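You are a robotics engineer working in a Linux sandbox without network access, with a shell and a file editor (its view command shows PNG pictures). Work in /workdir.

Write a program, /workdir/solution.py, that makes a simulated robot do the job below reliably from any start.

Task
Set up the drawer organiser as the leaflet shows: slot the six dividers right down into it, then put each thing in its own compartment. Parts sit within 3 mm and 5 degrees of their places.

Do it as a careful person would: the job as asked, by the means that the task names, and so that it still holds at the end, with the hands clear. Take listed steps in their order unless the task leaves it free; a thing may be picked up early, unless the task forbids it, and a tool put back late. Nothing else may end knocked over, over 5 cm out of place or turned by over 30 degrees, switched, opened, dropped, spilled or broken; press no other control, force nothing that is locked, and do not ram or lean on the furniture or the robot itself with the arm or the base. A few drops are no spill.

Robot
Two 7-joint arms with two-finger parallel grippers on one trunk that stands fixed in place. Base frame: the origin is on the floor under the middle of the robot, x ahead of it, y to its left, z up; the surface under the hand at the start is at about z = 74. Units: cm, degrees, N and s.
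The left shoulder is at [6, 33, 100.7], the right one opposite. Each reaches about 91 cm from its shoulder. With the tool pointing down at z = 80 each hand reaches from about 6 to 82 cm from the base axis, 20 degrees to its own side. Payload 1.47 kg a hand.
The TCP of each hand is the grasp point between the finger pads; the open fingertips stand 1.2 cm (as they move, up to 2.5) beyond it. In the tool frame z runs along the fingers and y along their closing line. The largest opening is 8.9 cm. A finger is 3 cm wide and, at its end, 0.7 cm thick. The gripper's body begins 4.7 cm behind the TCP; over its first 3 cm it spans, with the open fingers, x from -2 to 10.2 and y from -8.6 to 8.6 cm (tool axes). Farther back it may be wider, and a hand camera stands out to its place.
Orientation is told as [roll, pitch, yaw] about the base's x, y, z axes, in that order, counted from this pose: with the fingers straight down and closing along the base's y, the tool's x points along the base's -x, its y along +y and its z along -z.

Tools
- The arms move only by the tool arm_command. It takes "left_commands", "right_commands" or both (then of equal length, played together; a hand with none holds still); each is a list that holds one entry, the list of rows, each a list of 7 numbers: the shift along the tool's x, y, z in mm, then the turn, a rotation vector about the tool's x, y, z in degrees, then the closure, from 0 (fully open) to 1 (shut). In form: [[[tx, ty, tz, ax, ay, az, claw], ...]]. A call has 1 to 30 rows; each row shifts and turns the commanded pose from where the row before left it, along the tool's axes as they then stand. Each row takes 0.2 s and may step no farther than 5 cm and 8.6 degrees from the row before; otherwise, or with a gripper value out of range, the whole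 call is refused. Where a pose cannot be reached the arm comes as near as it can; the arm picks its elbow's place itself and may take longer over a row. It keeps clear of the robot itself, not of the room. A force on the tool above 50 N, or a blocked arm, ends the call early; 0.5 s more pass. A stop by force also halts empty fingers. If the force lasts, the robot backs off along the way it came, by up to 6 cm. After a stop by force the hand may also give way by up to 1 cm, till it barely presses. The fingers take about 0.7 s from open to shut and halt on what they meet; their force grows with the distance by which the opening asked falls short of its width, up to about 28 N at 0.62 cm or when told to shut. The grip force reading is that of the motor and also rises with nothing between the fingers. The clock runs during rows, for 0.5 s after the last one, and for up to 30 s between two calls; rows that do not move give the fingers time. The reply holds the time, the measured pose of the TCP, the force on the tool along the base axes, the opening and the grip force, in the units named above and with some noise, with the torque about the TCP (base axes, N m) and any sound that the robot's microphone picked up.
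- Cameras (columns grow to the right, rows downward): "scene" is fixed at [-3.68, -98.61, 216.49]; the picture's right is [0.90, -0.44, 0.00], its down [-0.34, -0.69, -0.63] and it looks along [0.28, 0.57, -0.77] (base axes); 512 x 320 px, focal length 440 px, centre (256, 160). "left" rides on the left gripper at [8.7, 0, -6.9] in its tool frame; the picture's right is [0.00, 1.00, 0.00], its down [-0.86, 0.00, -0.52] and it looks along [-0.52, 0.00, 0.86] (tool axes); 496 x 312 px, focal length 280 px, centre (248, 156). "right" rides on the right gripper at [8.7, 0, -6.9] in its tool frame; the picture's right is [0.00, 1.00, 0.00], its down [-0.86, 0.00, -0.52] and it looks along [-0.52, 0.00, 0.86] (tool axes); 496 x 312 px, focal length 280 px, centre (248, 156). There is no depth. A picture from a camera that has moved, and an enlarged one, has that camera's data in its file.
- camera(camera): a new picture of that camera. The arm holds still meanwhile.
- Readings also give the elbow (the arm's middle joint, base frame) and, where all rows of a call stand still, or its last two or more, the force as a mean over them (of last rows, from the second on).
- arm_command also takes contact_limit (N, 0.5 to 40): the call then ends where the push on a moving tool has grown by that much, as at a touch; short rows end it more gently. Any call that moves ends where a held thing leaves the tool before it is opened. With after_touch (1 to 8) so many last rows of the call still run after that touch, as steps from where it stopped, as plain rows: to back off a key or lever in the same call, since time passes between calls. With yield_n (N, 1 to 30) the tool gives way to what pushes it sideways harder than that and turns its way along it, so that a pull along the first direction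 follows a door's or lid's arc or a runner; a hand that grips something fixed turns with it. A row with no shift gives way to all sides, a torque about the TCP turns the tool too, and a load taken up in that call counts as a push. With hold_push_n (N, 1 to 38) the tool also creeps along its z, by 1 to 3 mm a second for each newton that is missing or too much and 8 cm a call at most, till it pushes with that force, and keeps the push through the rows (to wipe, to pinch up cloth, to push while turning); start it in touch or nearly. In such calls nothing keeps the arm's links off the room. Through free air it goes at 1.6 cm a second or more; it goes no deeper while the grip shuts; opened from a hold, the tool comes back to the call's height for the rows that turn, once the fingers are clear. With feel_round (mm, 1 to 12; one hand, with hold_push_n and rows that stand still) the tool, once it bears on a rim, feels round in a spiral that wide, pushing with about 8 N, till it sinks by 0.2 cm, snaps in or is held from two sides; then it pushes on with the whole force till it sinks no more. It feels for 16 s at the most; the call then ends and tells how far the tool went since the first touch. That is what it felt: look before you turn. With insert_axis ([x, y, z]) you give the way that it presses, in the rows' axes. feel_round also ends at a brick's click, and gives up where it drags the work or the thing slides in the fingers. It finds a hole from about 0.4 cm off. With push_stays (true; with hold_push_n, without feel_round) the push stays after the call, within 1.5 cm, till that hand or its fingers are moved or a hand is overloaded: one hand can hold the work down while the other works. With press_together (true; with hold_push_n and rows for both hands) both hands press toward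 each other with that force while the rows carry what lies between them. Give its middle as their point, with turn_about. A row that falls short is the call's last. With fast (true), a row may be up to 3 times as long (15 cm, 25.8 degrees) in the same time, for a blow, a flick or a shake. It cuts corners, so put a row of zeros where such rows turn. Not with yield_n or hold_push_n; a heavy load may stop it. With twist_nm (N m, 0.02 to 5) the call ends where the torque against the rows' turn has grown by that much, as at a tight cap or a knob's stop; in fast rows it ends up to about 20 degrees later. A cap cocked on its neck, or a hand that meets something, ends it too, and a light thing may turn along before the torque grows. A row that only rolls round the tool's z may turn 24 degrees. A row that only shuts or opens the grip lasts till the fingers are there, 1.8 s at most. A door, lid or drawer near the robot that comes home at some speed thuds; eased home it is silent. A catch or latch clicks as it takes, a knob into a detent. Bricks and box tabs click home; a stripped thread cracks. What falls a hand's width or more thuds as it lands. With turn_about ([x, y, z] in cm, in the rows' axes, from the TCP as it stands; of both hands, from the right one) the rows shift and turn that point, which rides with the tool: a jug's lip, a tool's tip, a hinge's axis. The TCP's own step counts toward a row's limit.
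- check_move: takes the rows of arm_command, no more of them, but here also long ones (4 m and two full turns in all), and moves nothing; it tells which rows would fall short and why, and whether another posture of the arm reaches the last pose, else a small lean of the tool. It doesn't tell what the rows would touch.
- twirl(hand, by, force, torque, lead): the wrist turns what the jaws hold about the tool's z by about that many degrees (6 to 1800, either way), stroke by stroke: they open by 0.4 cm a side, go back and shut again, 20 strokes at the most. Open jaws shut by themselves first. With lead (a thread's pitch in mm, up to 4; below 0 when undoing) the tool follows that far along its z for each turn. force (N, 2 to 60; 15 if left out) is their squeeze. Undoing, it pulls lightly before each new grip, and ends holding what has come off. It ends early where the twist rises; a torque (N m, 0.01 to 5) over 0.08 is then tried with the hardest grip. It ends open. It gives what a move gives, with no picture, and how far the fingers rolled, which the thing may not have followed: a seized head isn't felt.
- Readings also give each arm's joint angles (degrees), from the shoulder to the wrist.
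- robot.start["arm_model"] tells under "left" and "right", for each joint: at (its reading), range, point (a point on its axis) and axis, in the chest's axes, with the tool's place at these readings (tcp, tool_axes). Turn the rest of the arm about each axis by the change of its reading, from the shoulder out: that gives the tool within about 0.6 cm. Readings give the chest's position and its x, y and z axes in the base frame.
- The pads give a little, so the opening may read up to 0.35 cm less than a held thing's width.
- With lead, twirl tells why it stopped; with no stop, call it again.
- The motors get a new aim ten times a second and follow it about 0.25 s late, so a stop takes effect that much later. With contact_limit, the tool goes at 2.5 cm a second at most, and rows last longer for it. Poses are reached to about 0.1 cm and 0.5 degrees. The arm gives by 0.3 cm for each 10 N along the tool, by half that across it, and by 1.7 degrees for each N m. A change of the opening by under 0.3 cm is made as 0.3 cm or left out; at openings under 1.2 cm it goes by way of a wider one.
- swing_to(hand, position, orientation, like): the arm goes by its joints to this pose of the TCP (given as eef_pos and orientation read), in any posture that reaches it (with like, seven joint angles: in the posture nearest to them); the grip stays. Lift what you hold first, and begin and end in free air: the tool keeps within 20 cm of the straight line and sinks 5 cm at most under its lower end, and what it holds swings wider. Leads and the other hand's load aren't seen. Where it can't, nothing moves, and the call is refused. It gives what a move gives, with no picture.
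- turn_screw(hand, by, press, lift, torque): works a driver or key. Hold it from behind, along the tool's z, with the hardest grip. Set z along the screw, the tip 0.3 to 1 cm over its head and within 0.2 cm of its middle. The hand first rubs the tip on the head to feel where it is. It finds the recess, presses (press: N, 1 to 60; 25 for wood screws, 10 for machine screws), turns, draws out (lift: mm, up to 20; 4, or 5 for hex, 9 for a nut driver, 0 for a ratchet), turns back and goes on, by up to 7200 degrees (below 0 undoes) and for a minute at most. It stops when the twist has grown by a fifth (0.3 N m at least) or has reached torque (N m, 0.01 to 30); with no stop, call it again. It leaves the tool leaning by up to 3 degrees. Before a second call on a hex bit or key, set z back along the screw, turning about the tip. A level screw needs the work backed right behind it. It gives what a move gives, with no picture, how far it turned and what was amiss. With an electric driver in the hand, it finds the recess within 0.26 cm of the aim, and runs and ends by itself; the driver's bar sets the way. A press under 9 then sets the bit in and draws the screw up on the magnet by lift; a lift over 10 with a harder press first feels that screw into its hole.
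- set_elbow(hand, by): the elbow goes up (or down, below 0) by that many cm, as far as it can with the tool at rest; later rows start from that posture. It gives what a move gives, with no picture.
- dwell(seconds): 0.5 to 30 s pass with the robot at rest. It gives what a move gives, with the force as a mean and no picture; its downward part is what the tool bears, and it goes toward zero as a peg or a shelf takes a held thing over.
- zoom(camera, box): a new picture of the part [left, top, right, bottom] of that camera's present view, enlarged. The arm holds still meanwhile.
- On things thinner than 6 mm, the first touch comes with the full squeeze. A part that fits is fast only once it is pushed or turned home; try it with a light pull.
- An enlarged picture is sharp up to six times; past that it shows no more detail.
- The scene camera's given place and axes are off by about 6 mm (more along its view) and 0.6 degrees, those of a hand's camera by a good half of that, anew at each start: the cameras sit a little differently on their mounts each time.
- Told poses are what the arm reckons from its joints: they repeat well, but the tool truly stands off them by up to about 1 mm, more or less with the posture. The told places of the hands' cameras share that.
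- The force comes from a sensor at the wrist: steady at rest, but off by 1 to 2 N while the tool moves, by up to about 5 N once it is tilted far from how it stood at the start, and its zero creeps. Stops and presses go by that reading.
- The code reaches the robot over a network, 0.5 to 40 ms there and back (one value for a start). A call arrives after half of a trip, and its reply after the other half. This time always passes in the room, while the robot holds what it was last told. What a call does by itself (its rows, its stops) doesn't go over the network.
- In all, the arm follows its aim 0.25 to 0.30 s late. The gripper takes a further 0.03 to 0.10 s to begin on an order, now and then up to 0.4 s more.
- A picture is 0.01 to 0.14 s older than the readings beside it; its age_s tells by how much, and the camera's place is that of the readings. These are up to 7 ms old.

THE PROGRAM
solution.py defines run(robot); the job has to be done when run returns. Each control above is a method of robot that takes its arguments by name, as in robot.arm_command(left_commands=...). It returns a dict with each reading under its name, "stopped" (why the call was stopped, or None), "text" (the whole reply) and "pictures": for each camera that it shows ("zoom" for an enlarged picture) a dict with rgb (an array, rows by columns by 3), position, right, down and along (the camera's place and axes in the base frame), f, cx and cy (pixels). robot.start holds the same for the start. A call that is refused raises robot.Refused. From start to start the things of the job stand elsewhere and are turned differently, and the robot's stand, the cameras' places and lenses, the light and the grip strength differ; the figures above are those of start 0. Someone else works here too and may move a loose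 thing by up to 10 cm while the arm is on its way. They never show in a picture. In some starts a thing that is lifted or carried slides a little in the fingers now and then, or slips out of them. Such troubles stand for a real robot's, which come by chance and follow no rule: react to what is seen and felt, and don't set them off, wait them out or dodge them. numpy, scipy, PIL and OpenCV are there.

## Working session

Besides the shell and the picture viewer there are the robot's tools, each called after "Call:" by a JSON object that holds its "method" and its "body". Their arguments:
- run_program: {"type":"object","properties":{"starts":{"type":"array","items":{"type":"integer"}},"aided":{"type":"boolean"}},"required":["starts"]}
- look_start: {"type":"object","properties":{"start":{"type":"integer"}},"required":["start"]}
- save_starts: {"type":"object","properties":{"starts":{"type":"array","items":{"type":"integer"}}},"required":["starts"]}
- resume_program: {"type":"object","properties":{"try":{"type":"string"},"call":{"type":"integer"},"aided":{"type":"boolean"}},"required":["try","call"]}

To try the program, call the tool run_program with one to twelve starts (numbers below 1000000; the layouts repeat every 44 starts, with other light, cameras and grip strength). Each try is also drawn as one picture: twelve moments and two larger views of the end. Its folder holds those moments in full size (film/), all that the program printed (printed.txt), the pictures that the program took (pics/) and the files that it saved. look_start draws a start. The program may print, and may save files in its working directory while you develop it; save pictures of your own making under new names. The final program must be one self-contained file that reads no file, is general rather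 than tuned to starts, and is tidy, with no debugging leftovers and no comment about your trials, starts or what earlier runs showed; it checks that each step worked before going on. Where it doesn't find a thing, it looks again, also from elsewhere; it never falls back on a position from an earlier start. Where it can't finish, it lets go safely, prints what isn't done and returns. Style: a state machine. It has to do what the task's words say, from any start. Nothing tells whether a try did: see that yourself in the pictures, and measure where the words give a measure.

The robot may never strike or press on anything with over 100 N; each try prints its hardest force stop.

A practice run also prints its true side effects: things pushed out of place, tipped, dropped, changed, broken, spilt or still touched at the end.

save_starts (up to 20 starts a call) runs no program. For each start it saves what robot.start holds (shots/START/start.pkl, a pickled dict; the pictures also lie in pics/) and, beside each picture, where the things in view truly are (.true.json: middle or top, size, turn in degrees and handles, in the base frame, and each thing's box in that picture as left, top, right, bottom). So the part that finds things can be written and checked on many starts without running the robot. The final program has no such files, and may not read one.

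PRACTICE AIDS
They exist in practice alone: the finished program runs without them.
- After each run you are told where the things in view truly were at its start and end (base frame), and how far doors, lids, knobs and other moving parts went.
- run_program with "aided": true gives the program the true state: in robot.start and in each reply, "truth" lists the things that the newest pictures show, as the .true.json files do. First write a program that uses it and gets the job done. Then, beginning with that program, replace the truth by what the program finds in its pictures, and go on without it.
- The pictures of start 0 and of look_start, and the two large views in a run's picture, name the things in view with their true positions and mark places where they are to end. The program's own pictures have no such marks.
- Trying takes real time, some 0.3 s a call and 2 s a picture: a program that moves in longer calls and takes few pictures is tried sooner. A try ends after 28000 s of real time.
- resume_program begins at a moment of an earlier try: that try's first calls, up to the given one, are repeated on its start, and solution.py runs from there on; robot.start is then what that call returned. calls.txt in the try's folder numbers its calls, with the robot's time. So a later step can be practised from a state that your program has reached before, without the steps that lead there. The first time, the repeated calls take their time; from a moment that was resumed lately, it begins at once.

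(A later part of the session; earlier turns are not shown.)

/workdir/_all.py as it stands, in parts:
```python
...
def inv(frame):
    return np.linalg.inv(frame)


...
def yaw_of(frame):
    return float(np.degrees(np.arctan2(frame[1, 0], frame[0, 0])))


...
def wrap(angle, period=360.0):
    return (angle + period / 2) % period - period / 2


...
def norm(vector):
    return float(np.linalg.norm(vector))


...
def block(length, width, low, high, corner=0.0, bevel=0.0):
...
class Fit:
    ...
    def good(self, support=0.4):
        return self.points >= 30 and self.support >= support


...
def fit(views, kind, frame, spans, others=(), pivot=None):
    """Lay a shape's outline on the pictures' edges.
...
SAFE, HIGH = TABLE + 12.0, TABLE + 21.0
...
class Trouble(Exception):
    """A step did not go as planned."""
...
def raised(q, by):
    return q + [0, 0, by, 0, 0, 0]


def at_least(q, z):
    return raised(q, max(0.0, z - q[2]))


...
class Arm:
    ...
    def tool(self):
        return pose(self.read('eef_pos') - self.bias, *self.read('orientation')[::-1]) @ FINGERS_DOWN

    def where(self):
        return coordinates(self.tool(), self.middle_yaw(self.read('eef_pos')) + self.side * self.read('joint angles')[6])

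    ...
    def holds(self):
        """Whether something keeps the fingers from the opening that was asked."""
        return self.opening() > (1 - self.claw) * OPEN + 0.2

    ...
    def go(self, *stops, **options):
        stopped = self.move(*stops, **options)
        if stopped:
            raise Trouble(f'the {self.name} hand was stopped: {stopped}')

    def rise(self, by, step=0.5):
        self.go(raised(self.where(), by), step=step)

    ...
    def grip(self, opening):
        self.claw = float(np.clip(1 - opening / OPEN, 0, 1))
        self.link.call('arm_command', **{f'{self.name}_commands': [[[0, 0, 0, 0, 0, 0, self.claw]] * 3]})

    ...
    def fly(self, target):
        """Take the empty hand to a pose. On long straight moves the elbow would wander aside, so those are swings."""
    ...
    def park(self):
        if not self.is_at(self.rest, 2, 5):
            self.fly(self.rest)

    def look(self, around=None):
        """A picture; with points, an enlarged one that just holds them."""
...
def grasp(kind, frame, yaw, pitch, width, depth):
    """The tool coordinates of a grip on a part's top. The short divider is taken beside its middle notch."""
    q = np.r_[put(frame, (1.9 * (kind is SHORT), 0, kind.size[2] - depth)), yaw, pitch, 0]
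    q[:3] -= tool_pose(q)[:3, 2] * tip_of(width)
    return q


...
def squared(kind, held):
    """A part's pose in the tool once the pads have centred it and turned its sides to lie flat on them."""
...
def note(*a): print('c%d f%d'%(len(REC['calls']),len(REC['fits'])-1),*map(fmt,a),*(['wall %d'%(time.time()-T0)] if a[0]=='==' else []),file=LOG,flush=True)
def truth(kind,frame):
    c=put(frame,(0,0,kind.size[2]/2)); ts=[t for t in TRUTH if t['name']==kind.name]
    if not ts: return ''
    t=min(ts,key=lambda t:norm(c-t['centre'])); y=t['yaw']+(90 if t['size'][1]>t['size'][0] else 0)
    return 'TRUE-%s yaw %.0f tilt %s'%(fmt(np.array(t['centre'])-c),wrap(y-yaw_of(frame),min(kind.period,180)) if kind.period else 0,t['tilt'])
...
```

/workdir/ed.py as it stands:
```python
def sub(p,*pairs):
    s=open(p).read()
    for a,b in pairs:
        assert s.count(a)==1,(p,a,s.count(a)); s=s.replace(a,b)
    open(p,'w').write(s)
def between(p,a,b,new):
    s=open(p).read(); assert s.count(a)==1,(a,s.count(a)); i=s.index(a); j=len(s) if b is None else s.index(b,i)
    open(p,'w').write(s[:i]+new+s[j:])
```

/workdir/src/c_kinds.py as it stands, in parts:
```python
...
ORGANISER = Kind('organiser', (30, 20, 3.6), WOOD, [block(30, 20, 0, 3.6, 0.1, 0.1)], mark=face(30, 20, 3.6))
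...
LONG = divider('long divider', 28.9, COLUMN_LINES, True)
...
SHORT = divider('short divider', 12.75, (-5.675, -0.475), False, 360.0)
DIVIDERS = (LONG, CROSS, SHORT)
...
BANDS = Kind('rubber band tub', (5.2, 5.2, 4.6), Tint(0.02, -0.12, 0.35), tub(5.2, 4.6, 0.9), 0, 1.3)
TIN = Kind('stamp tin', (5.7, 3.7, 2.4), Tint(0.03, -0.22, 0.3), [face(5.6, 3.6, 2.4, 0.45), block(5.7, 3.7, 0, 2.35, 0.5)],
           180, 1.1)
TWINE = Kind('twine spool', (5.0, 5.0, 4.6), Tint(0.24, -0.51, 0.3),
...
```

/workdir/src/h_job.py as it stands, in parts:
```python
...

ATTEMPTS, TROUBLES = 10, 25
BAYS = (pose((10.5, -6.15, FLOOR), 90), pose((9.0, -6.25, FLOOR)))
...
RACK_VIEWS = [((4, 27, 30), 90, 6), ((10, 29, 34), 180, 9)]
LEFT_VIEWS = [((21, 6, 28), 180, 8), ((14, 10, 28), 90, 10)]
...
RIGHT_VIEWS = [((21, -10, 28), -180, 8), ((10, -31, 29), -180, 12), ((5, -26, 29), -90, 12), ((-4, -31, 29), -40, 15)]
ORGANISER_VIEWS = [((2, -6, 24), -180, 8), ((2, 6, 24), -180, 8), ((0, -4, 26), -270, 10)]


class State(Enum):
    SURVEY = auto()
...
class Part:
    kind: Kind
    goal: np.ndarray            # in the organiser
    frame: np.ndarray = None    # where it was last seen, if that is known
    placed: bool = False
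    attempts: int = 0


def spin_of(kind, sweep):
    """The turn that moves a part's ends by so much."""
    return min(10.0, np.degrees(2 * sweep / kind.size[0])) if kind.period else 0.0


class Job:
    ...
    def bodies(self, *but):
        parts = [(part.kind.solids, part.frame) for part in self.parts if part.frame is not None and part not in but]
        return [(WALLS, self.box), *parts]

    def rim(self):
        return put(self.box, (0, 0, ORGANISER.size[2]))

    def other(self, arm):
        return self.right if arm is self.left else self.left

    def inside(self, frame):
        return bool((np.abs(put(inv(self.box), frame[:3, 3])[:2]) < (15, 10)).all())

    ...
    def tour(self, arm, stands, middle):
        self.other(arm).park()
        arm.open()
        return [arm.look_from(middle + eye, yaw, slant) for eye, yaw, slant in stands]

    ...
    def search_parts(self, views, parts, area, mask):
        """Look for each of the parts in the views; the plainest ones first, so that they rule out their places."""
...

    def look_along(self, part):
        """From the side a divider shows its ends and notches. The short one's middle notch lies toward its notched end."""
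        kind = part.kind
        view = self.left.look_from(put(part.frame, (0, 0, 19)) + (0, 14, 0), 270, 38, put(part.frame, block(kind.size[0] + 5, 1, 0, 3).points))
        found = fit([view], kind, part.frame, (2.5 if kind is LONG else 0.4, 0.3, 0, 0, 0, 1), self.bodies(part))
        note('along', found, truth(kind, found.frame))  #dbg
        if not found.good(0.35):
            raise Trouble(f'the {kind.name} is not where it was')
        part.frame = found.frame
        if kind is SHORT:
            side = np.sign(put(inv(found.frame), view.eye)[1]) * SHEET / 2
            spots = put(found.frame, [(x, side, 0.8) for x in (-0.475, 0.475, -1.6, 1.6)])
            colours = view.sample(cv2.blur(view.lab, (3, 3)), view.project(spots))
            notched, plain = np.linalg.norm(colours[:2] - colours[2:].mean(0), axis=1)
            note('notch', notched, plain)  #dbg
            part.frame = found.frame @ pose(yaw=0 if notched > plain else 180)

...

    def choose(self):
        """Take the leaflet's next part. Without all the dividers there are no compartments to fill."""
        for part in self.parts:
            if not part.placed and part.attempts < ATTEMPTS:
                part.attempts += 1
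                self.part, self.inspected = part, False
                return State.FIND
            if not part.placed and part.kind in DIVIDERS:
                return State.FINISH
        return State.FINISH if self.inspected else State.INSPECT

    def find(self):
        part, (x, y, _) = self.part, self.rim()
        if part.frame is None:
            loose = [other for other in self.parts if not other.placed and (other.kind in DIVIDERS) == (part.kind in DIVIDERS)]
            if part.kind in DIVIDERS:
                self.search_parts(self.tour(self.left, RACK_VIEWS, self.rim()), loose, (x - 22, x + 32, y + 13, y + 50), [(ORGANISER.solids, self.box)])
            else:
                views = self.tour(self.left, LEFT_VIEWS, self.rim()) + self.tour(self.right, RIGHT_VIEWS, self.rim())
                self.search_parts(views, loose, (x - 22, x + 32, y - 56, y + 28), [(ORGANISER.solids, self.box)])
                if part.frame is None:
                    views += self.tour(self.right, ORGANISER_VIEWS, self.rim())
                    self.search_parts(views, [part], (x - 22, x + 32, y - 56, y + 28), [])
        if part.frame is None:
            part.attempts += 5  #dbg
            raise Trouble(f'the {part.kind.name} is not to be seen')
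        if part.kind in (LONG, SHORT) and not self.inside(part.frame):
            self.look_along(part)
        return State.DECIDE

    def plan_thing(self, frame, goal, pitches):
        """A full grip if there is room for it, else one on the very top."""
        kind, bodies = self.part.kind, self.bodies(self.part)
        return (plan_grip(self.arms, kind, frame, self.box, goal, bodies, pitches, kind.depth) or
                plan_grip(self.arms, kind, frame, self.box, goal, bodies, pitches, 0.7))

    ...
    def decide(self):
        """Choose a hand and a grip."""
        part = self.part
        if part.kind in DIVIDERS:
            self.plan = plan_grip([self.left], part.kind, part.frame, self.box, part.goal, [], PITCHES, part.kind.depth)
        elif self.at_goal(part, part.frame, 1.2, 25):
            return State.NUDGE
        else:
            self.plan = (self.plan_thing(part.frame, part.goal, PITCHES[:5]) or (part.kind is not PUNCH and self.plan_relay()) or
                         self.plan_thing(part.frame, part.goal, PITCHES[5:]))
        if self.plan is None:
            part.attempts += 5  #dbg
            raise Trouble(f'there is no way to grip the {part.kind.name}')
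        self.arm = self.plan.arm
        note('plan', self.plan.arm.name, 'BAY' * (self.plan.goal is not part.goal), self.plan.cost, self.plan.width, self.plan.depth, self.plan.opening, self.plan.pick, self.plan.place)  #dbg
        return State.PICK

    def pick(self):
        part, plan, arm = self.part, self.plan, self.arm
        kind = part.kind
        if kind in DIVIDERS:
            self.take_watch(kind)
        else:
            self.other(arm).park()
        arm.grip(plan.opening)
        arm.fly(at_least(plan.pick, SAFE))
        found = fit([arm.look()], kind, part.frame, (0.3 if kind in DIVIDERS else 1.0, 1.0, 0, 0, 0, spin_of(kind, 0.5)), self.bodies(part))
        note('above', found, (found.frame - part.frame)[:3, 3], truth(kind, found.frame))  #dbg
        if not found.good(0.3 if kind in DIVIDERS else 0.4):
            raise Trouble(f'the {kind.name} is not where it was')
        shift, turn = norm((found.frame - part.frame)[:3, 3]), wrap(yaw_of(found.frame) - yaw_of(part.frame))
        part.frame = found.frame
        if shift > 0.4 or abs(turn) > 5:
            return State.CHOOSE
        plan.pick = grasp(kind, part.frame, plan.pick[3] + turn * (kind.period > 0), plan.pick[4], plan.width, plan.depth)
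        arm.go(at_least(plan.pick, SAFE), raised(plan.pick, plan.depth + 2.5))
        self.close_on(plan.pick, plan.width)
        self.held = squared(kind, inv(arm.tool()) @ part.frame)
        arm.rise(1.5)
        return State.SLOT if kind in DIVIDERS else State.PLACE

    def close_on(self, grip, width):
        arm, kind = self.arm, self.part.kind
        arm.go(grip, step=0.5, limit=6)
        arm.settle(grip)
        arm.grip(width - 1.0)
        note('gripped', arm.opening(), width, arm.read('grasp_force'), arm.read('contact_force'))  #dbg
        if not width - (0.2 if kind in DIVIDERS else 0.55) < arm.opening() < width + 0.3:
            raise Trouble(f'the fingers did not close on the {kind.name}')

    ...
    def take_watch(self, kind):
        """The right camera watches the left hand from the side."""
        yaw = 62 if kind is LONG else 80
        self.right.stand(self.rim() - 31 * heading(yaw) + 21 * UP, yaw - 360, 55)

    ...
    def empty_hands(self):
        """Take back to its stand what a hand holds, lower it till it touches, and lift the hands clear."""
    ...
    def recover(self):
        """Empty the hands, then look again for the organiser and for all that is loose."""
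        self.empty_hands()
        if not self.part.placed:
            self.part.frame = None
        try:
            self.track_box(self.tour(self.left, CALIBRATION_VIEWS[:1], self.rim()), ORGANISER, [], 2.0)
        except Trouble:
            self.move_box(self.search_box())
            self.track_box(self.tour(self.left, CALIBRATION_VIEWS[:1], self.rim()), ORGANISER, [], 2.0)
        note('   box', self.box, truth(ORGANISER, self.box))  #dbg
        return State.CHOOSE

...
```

```bash
cd /workdir && cp -r src src_011 && cat ed.py build.py && cat src/dev_*.py 2>/dev/null; ls; ls src; cat score.py
```

```text
def sub(p,*pairs):
    s=open(p).read()
    for a,b in pairs:
        assert s.count(a)==1,(p,a,s.count(a)); s=s.replace(a,b)
    open(p,'w').write(s)
def between(p,a,b,new):
    s=open(p).read(); assert s.count(a)==1,(a,s.count(a)); i=s.index(a); j=len(s) if b is None else s.index(b,i)
    open(p,'w').write(s[:i]+new+s[j:])
import glob,sys
src=''.join(open(f).read() for f in sorted(glob.glob('/workdir/src/*.py')))
if 'final' in sys.argv: out=''.join(l for l in src.splitlines(True) if '#dbg' not in l)
else: out=src+open('/workdir/dev_tail.py').read()+''.join(open(f).read() for f in sys.argv[1:])
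open('/workdir/solution.py','w').write(out); compile(out,'solution.py','exec'); print(len(out.splitlines()),'lines')
_all.py
build.py
cal008.pkl
cal1.py
dev_tail.py
ed.py
ex_head.py
found008.pkl
lib.py
mont.py
ov.py
pics
rp.py
runs
score.py
shots
solution.py
src
src_010
src_011
st.py
start0
t10.py
t11.py
t12.py
t13.py
t14.py
t15.py
t16.py
t17.py
t18.py
t2.py
t3.py
t4.py
t5.py
t6.py
t7.py
t8.py
t9.py
t_cal.py
tail_collect.py
a_head.py
b_shapes.py
c_kinds.py
d_vision.py
e_calib.py
f_arm.py
g_plan.py
h_job.py
from lib import *
import os,re
for d in sorted(glob.glob(f'/workdir/runs/{sys.argv[1]}_start*'),key=lambda s:int(s.split('start')[1])):
    R=pickle.load(open(d+'/rec.pkl','rb')); last={}
    for v in R['views']:
        names={t['name'] for t in v['truth']}
        for n in names: last[n]=[t for t in v['truth'] if t['name']==n]
    o=last['drawer organiser'][0]; log=open(d+'/log.txt').read()
    # organiser yaw from the cross dividers and things is too coarse: use the reported one refined by least squares
    P,Q,N=[],[],[]
    box0=pose((*o['centre'][:2],74),wrap(o['yaw']+90,180)-90)
    for k,u,v,turn in LEAFLET:
        if k is PUNCH: v=-6
        if k.name not in last: continue
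        t=min(last[k.name],key=lambda t:norm(put(box0,(u,v,0))[:2]-t['centre'][:2]))
        P.append((u,v,0)); Q.append(t['centre']); N.append((k,t,turn))
    P,Q=np.array(P),np.array(Q)
    dy=min(np.arange(-.55,.56,.05),key=lambda a:np.minimum(np.linalg.norm((put(box0@pose(yaw=a),P)-Q)[:,:2],axis=1),.3).sum()); box=box0@pose(yaw=dy)
    E=np.linalg.norm((put(box,P)-Q)[:,:2],axis=1); out=[]
    for e,(k,t,turn) in zip(E,N):
        y=wrap(t['yaw']+(90 if t['size'][1]>t['size'][0] else 0)-yaw_of(box)-turn,min(k.period,180)) if k.period else 0
        z=t['centre'][2]-74.5-k.size[2]/2
        if e>.17 or abs(y)>2.4 or abs(z)>.11 or t['tilt']>1: out.append('%s %.1fmm %.0fdeg z%.1f t%d'%(k.name,10*e,y,z,t['tilt']))
    print(os.path.basename(d),'wall',re.findall(r'wall (\d+)',log)[-1],'mean %.1f max %.1f'%(10*E.mean(),10*E.max()),'nudges',log.count('== NUDGE'),'blocked',log.count('BLOCKED'),'troubles',log.count('TROUBLE'),out)
```

```bash
cd /workdir && cat dev_tail.py && cat runs/011_start0/log.txt | grep -n "above" | head -30
```

```text
import sys, pickle, traceback, time
T0=time.time(); MAXCALLS=1100; MAXWALL=2700
LOG=sys.stdout
REC=dict(views=[],fits=[],calls=[]); TRUTH=[]; DEPTH=[0]
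def fmt(a):
    if isinstance(a,np.ndarray) and a.shape==(4,4):
        e=Rotation.from_matrix(a[:3,:3]).as_euler('xyz',degrees=True)
        return '<%.2f %.2f %.2f|%.1f %.1f %.2f>'%(*a[:3,3],*e)
    if isinstance(a,np.ndarray) and a.ndim==0: return '%.2f'%a
    if isinstance(a,(np.ndarray,list,tuple)): return '['+' '.join(fmt(b) for b in a)+']'
    if isinstance(a,(float,np.floating)): return '%.2f'%a
    if isinstance(a,Fit): return 'fit(%s s%.2f n%d)'%(fmt(a.frame),a.support,a.points)
    return str(a)
def note(*a): print('c%d f%d'%(len(REC['calls']),len(REC['fits'])-1),*map(fmt,a),*(['wall %d'%(time.time()-T0)] if a[0]=='==' else []),file=LOG,flush=True)
def truth(kind,frame):
    c=put(frame,(0,0,kind.size[2]/2)); ts=[t for t in TRUTH if t['name']==kind.name]
    if not ts: return ''
    t=min(ts,key=lambda t:norm(c-t['centre'])); y=t['yaw']+(90 if t['size'][1]>t['size'][0] else 0)
    return 'TRUE-%s yaw %.0f tilt %s'%(fmt(np.array(t['centre'])-c),wrap(y-yaw_of(frame),min(kind.period,180)) if kind.period else 0,t['tilt'])
class Recorder:
    def __init__(s,robot): s.r=robot; s.start=robot.start; s.Refused=robot.Refused
    def __getattr__(s,name):
        def call(**k):
            if len(REC['calls'])>MAXCALLS or time.time()-T0>MAXWALL: raise SystemError('dev limit')
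            r=getattr(s.r,name)(**k)
            REC['calls'].append((name,k,{a:b for a,b in r.items() if a not in('pictures','arm_model')}))
            if r.get('pictures') and 'truth' in r: TRUTH[:]=r['truth']
            return r
        return call
_run=run
def run(robot):
    global LOG,fit,search
    LOG=open('log.txt','w'); f0,s0=fit,search
    names={id(v):n for n,v in globals().items() if isinstance(v,Kind)}
    sol={id(v.solids):n+'.solids' for n,v in globals().items() if isinstance(v,Kind)}; sol.update({id(WALLS):'WALLS',id(FINGER):'FINGER',id(BODY):'BODY'})
    pb=lambda bs:[(sol[id(s)],f) for s,f in bs if id(s) in sol]
    def pv(v):
        if not hasattr(v,'no'):
            v.no=len(REC['views']); REC['views'].append(dict(png=cv2.imencode('.png',np.round(v.rgb*255).astype(np.uint8))[1],f=v.focal,centre=v.centre,tool=v.tool,opening=v.opening,call=len(REC['calls']),truth=list(TRUTH)))
        return v.no,v.camera,pb(v.covers)
    def rfit(views,kind,frame,spans,others=(),pivot=None):
        r=f0(views,kind,frame,spans,others,pivot)
        if id(kind) in names and not DEPTH[0]: REC['fits'].append(('fit',[pv(v) for v in views],names[id(kind)],frame,spans,pb(others),pivot,r.frame,r.support))
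        return r
    def rsearch(views,kind,area,level,yaws,others=(),count=12):
        DEPTH[0]+=1
        try: r=s0(views,kind,area,level,yaws,others,count)
        finally: DEPTH[0]-=1
        REC['fits'].append(('search',[pv(v) for v in views],names.get(id(kind)),area,(level,yaws),pb(others),None,r[0][1].frame,r[0][1].support))
        return r
    fit,search=rfit,rsearch
    try: DEV_RUN(Recorder(robot))
    except Exception: note('CRASH',traceback.format_exc()); print('CRASH')
    finally: pickle.dump(REC,open('rec.pkl','wb'))
DEV_RUN=_run
39:c40 f18 above fit(<49.46 40.32 74.60|0.0 0.0 0.05> s0.69 n327) [-0.04 0.03 0.00] TRUE-[0.04 -0.02 0.00] yaw -0 tilt 0
68:c67 f28 above fit(<49.44 43.51 74.60|0.0 0.0 0.08> s0.71 n327) [-0.09 0.01 0.00] TRUE-[0.06 -0.01 0.00] yaw -0 tilt 0
102:c103 f42 above fit(<49.48 37.11 74.60|0.0 0.0 0.07> s0.72 n242) [-0.07 0.01 0.00] TRUE-[0.02 -0.01 0.00] yaw -0 tilt 0
128:c131 f51 above fit(<49.61 30.73 74.60|0.0 0.0 0.04> s0.72 n241) [0.01 0.02 0.00] TRUE-[-0.11 -0.03 0.00] yaw -0 tilt 0
155:c161 f60 above fit(<49.59 33.94 74.60|0.0 0.0 0.06> s0.71 n242) [0.02 0.01 0.00] TRUE-[-0.09 -0.04 0.00] yaw -0 tilt 0
185:c193 f70 above fit(<49.50 27.55 74.60|0.0 0.0 0.04> s0.80 n258) [-0.02 0.06 0.00] TRUE-[0.00 -0.05 0.00] yaw -0 tilt 0
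233:c231 f93 above fit(<62.89 5.74 74.40|0.0 0.0 34.28> s0.71 n174) [-0.05 -0.00 0.00] 
291:c288 f106 above fit(<57.05 -27.02 74.40|0.0 0.0 0.00> s0.83 n220) [-0.08 -0.02 0.00] 
329:c316 f121 above fit(<57.05 -28.95 74.40|0.0 0.0 0.00> s0.83 n218) [-0.08 -0.05 0.00] 
351:c338 f128 above fit(<62.95 21.30 74.40|0.0 0.0 3.84> s0.80 n402) [-0.06 0.01 0.00] 
373:c360 f135 above fit(<39.42 -16.56 74.40|0.0 0.0 0.00> s0.70 n244) [0.02 0.03 0.00] 
393:c381 f142 above fit(<46.95 -18.67 74.40|0.0 0.0 0.00> s0.61 n215) [-0.02 -0.03 0.00] 
414:c401 f149 above fit(<57.41 -36.29 74.40|0.0 0.0 67.11> s0.94 n83) [-0.08 -0.02 0.00] TRUE-[-0.01 -0.01 0.00] yaw -0 tilt 0
436:c424 f156 above fit(<65.49 13.66 74.40|0.0 0.0 0.00> s0.71 n158) [-0.01 0.01 0.00] TRUE-[0.01 -0.06 0.00] yaw 0 tilt 0
457:c445 f163 above fit(<37.40 -28.16 74.40|0.0 0.0 80.18> s0.96 n226) [0.05 0.05 0.00] TRUE-[-0.10 -0.04 0.00] yaw -0 tilt 0
478:c465 f170 above fit(<47.64 -37.03 74.40|0.0 0.0 112.54> s0.84 n213) [-0.07 0.05 0.00] TRUE-[0.06 0.03 -0.00] yaw -1 tilt 0
500:c488 f177 above fit(<62.41 -1.08 74.40|0.0 0.0 0.00> s0.83 n99) [0.00 -0.04 0.00] TRUE-[-0.01 -0.02 0.00] yaw 0 tilt 0
521:c508 f184 above fit(<63.00 -6.70 74.40|0.0 0.0 2.93> s0.70 n399) [-0.00 -0.12 0.00] TRUE-[-0.00 0.00 -0.00] yaw 0 tilt 0
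542:c529 f191 above fit(<35.97 -37.23 74.40|0.0 0.0 0.00> s0.62 n205) [-0.06 0.02 0.00] TRUE-[0.03 0.03 0.00] yaw 0 tilt 0
565:c556 f198 above fit(<45.17 -27.15 74.40|0.0 0.0 46.33> s0.90 n253) [-0.05 0.02 0.00] TRUE-[0.03 0.05 0.00] yaw -0 tilt 0
586:c577 f205 above fit(<55.77 -17.68 74.40|0.0 0.0 2.43> s0.64 n197) [-0.14 -0.02 0.00] TRUE-[0.03 -0.02 -0.00] yaw -0 tilt 0
```

```bash
cd /workdir && python - <<'E'
from ed import *
sub('src/c_kinds.py',("""block(5.7, 3.7, 0, 2.35, 0.5)],
           180, 1.1)""","""block(5.7, 3.7, 0, 2.35, 0.5)],
           180, 0.8)"""))
p='src/h_job.py'
between(p,"    def pick(self):","    def close_on(self",'''    def aim(self):
        """Look at the part from where the hand is and correct the grip. Tells whether the plan still holds."""
        part, plan, kind = self.part, self.plan, self.part.kind
        spans = (0.3 if kind in DIVIDERS else 1.0, 1.0, 0, 0, 0, spin_of(kind, 0.5))
        found = fit([self.arm.look()], kind, part.frame, spans, self.bodies(part))
        note('above', kind.name, 'high' if self.arm.where()[2] > SAFE - 0.3 else 'low', found, (found.frame - part.frame)[:3, 3], truth(kind, found.frame))  #dbg
        if not found.good(0.3 if kind in DIVIDERS else 0.4):
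            raise Trouble(f'the {kind.name} is not where it was')
        shift, turn = norm((found.frame - part.frame)[:3, 3]), wrap(yaw_of(found.frame) - yaw_of(part.frame))
        part.frame = found.frame
        plan.pick = grasp(kind, part.frame, plan.pick[3] + turn * (kind.period > 0), plan.pick[4], plan.width, plan.depth)
        return shift < 0.4 and abs(turn) < 5

    def pick(self):
        """Go down to the part in stages, with a look before each, and lift it."""
        part, plan, arm = self.part, self.plan, self.arm
        kind = part.kind
        if kind in DIVIDERS:
            self.take_watch(kind)
        else:
            self.other(arm).park()
        arm.grip(plan.opening)
        arm.fly(at_least(plan.pick, SAFE))
        if not self.aim():
            return State.CHOOSE
        arm.go(at_least(plan.pick, SAFE), raised(plan.pick, plan.depth + 1.5), limit=8)
        if not self.aim():
            arm.go(at_least(arm.where(), SAFE))
            return State.CHOOSE
        self.close_on(plan.pick, plan.width)
        self.held = squared(kind, inv(arm.tool()) @ part.frame)
        arm.rise(1.5)
        return State.SLOT if kind in DIVIDERS else State.PLACE

''')
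sub(p,("""        arm.go(grip, step=0.5, limit=6)
""","""        arm.go(raised(grip, arm.where()[2] - grip[2]), grip, step=0.5, limit=6)
"""),
("ATTEMPTS, TROUBLES = 10, 25","ATTEMPTS, PATIENCE, TROUBLES = 12, 3, 25"),
("""    attempts: int = 0
""","""    attempts: int = 0
    troubles: int = 0
"""),
("""ORGANISER_VIEWS = [((2, -6, 24), -180, 8), ((2, 6, 24), -180, 8), ((0, -4, 26), -270, 10)]
""","""ORGANISER_VIEWS = [((2, -6, 24), -180, 8), ((2, 6, 24), -180, 8), ((0, -4, 26), -270, 10)]
# What does not show from there is searched again with all the stands shifted.
SEARCH_SHIFTS = [(0, 0, 0), (4, -5, 4), (-5, 5, 3)]
"""),
("""        self.empty_hands()
        if not self.part.placed:
""","""        self.part.troubles += 1
        self.empty_hands()
        if not self.part.placed:
"""),
("""            part.attempts += 5  #dbg
            raise Trouble(f'there is no way""","""            raise Trouble(f'there is no way"""))
between(p,"    def choose(self):","    def plan_thing(",'''    def choose(self):
        """Take the leaflet's next part. A thing that keeps failing waits till the others are out of its way."""
        waiting = [part for part in self.parts if not part.placed]
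        needed_first = [part for part in waiting[:1] if part.kind in DIVIDERS]
        choices = [part for part in needed_first or waiting if part.attempts < ATTEMPTS and part.troubles < 2 * PATIENCE]
        if not choices:
            return State.FINISH if self.inspected or needed_first else State.INSPECT
        self.part, self.inspected = min(choices, key=lambda part: part.troubles // PATIENCE), False
        self.part.attempts += 1
        return State.FIND

    def find(self):
        """Search the part if its place is not known."""
        part = self.part
        for shift in SEARCH_SHIFTS:
            if part.frame is None:
                self.search_around(part, self.rim() + shift)
        if part.frame is None:
            raise Trouble(f'the {part.kind.name} is not to be seen')
        if part.kind in (LONG, SHORT) and not self.inside(part.frame):
            self.look_along(part)
        return State.DECIDE

''')
sub(p,("    def look_along(self, part):",'''    def search_around(self, part, middle):
        """Search a part together with the other loose ones of its sort: dividers on the left, things all round."""
        (x, y, _), mask = self.rim(), [(ORGANISER.solids, self.box)]
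        loose = [other for other in self.parts if not other.placed and (other.kind in DIVIDERS) == (part.kind in DIVIDERS)]
        if part.kind in DIVIDERS:
            self.search_parts(self.tour(self.left, RACK_VIEWS, middle), loose, (x - 22, x + 32, y + 13, y + 50), mask)
            return
        views, area = self.tour(self.left, LEFT_VIEWS, middle) + self.tour(self.right, RIGHT_VIEWS, middle), (x - 22, x + 32, y - 56, y + 28)
        self.search_parts(views, loose, area, mask)
        if part.frame is None:
            self.search_parts(views + self.tour(self.right, ORGANISER_VIEWS, middle), [part], area, [])

    def look_along(self, part):'''))
E
python build.py
```

```text
1471 lines
```

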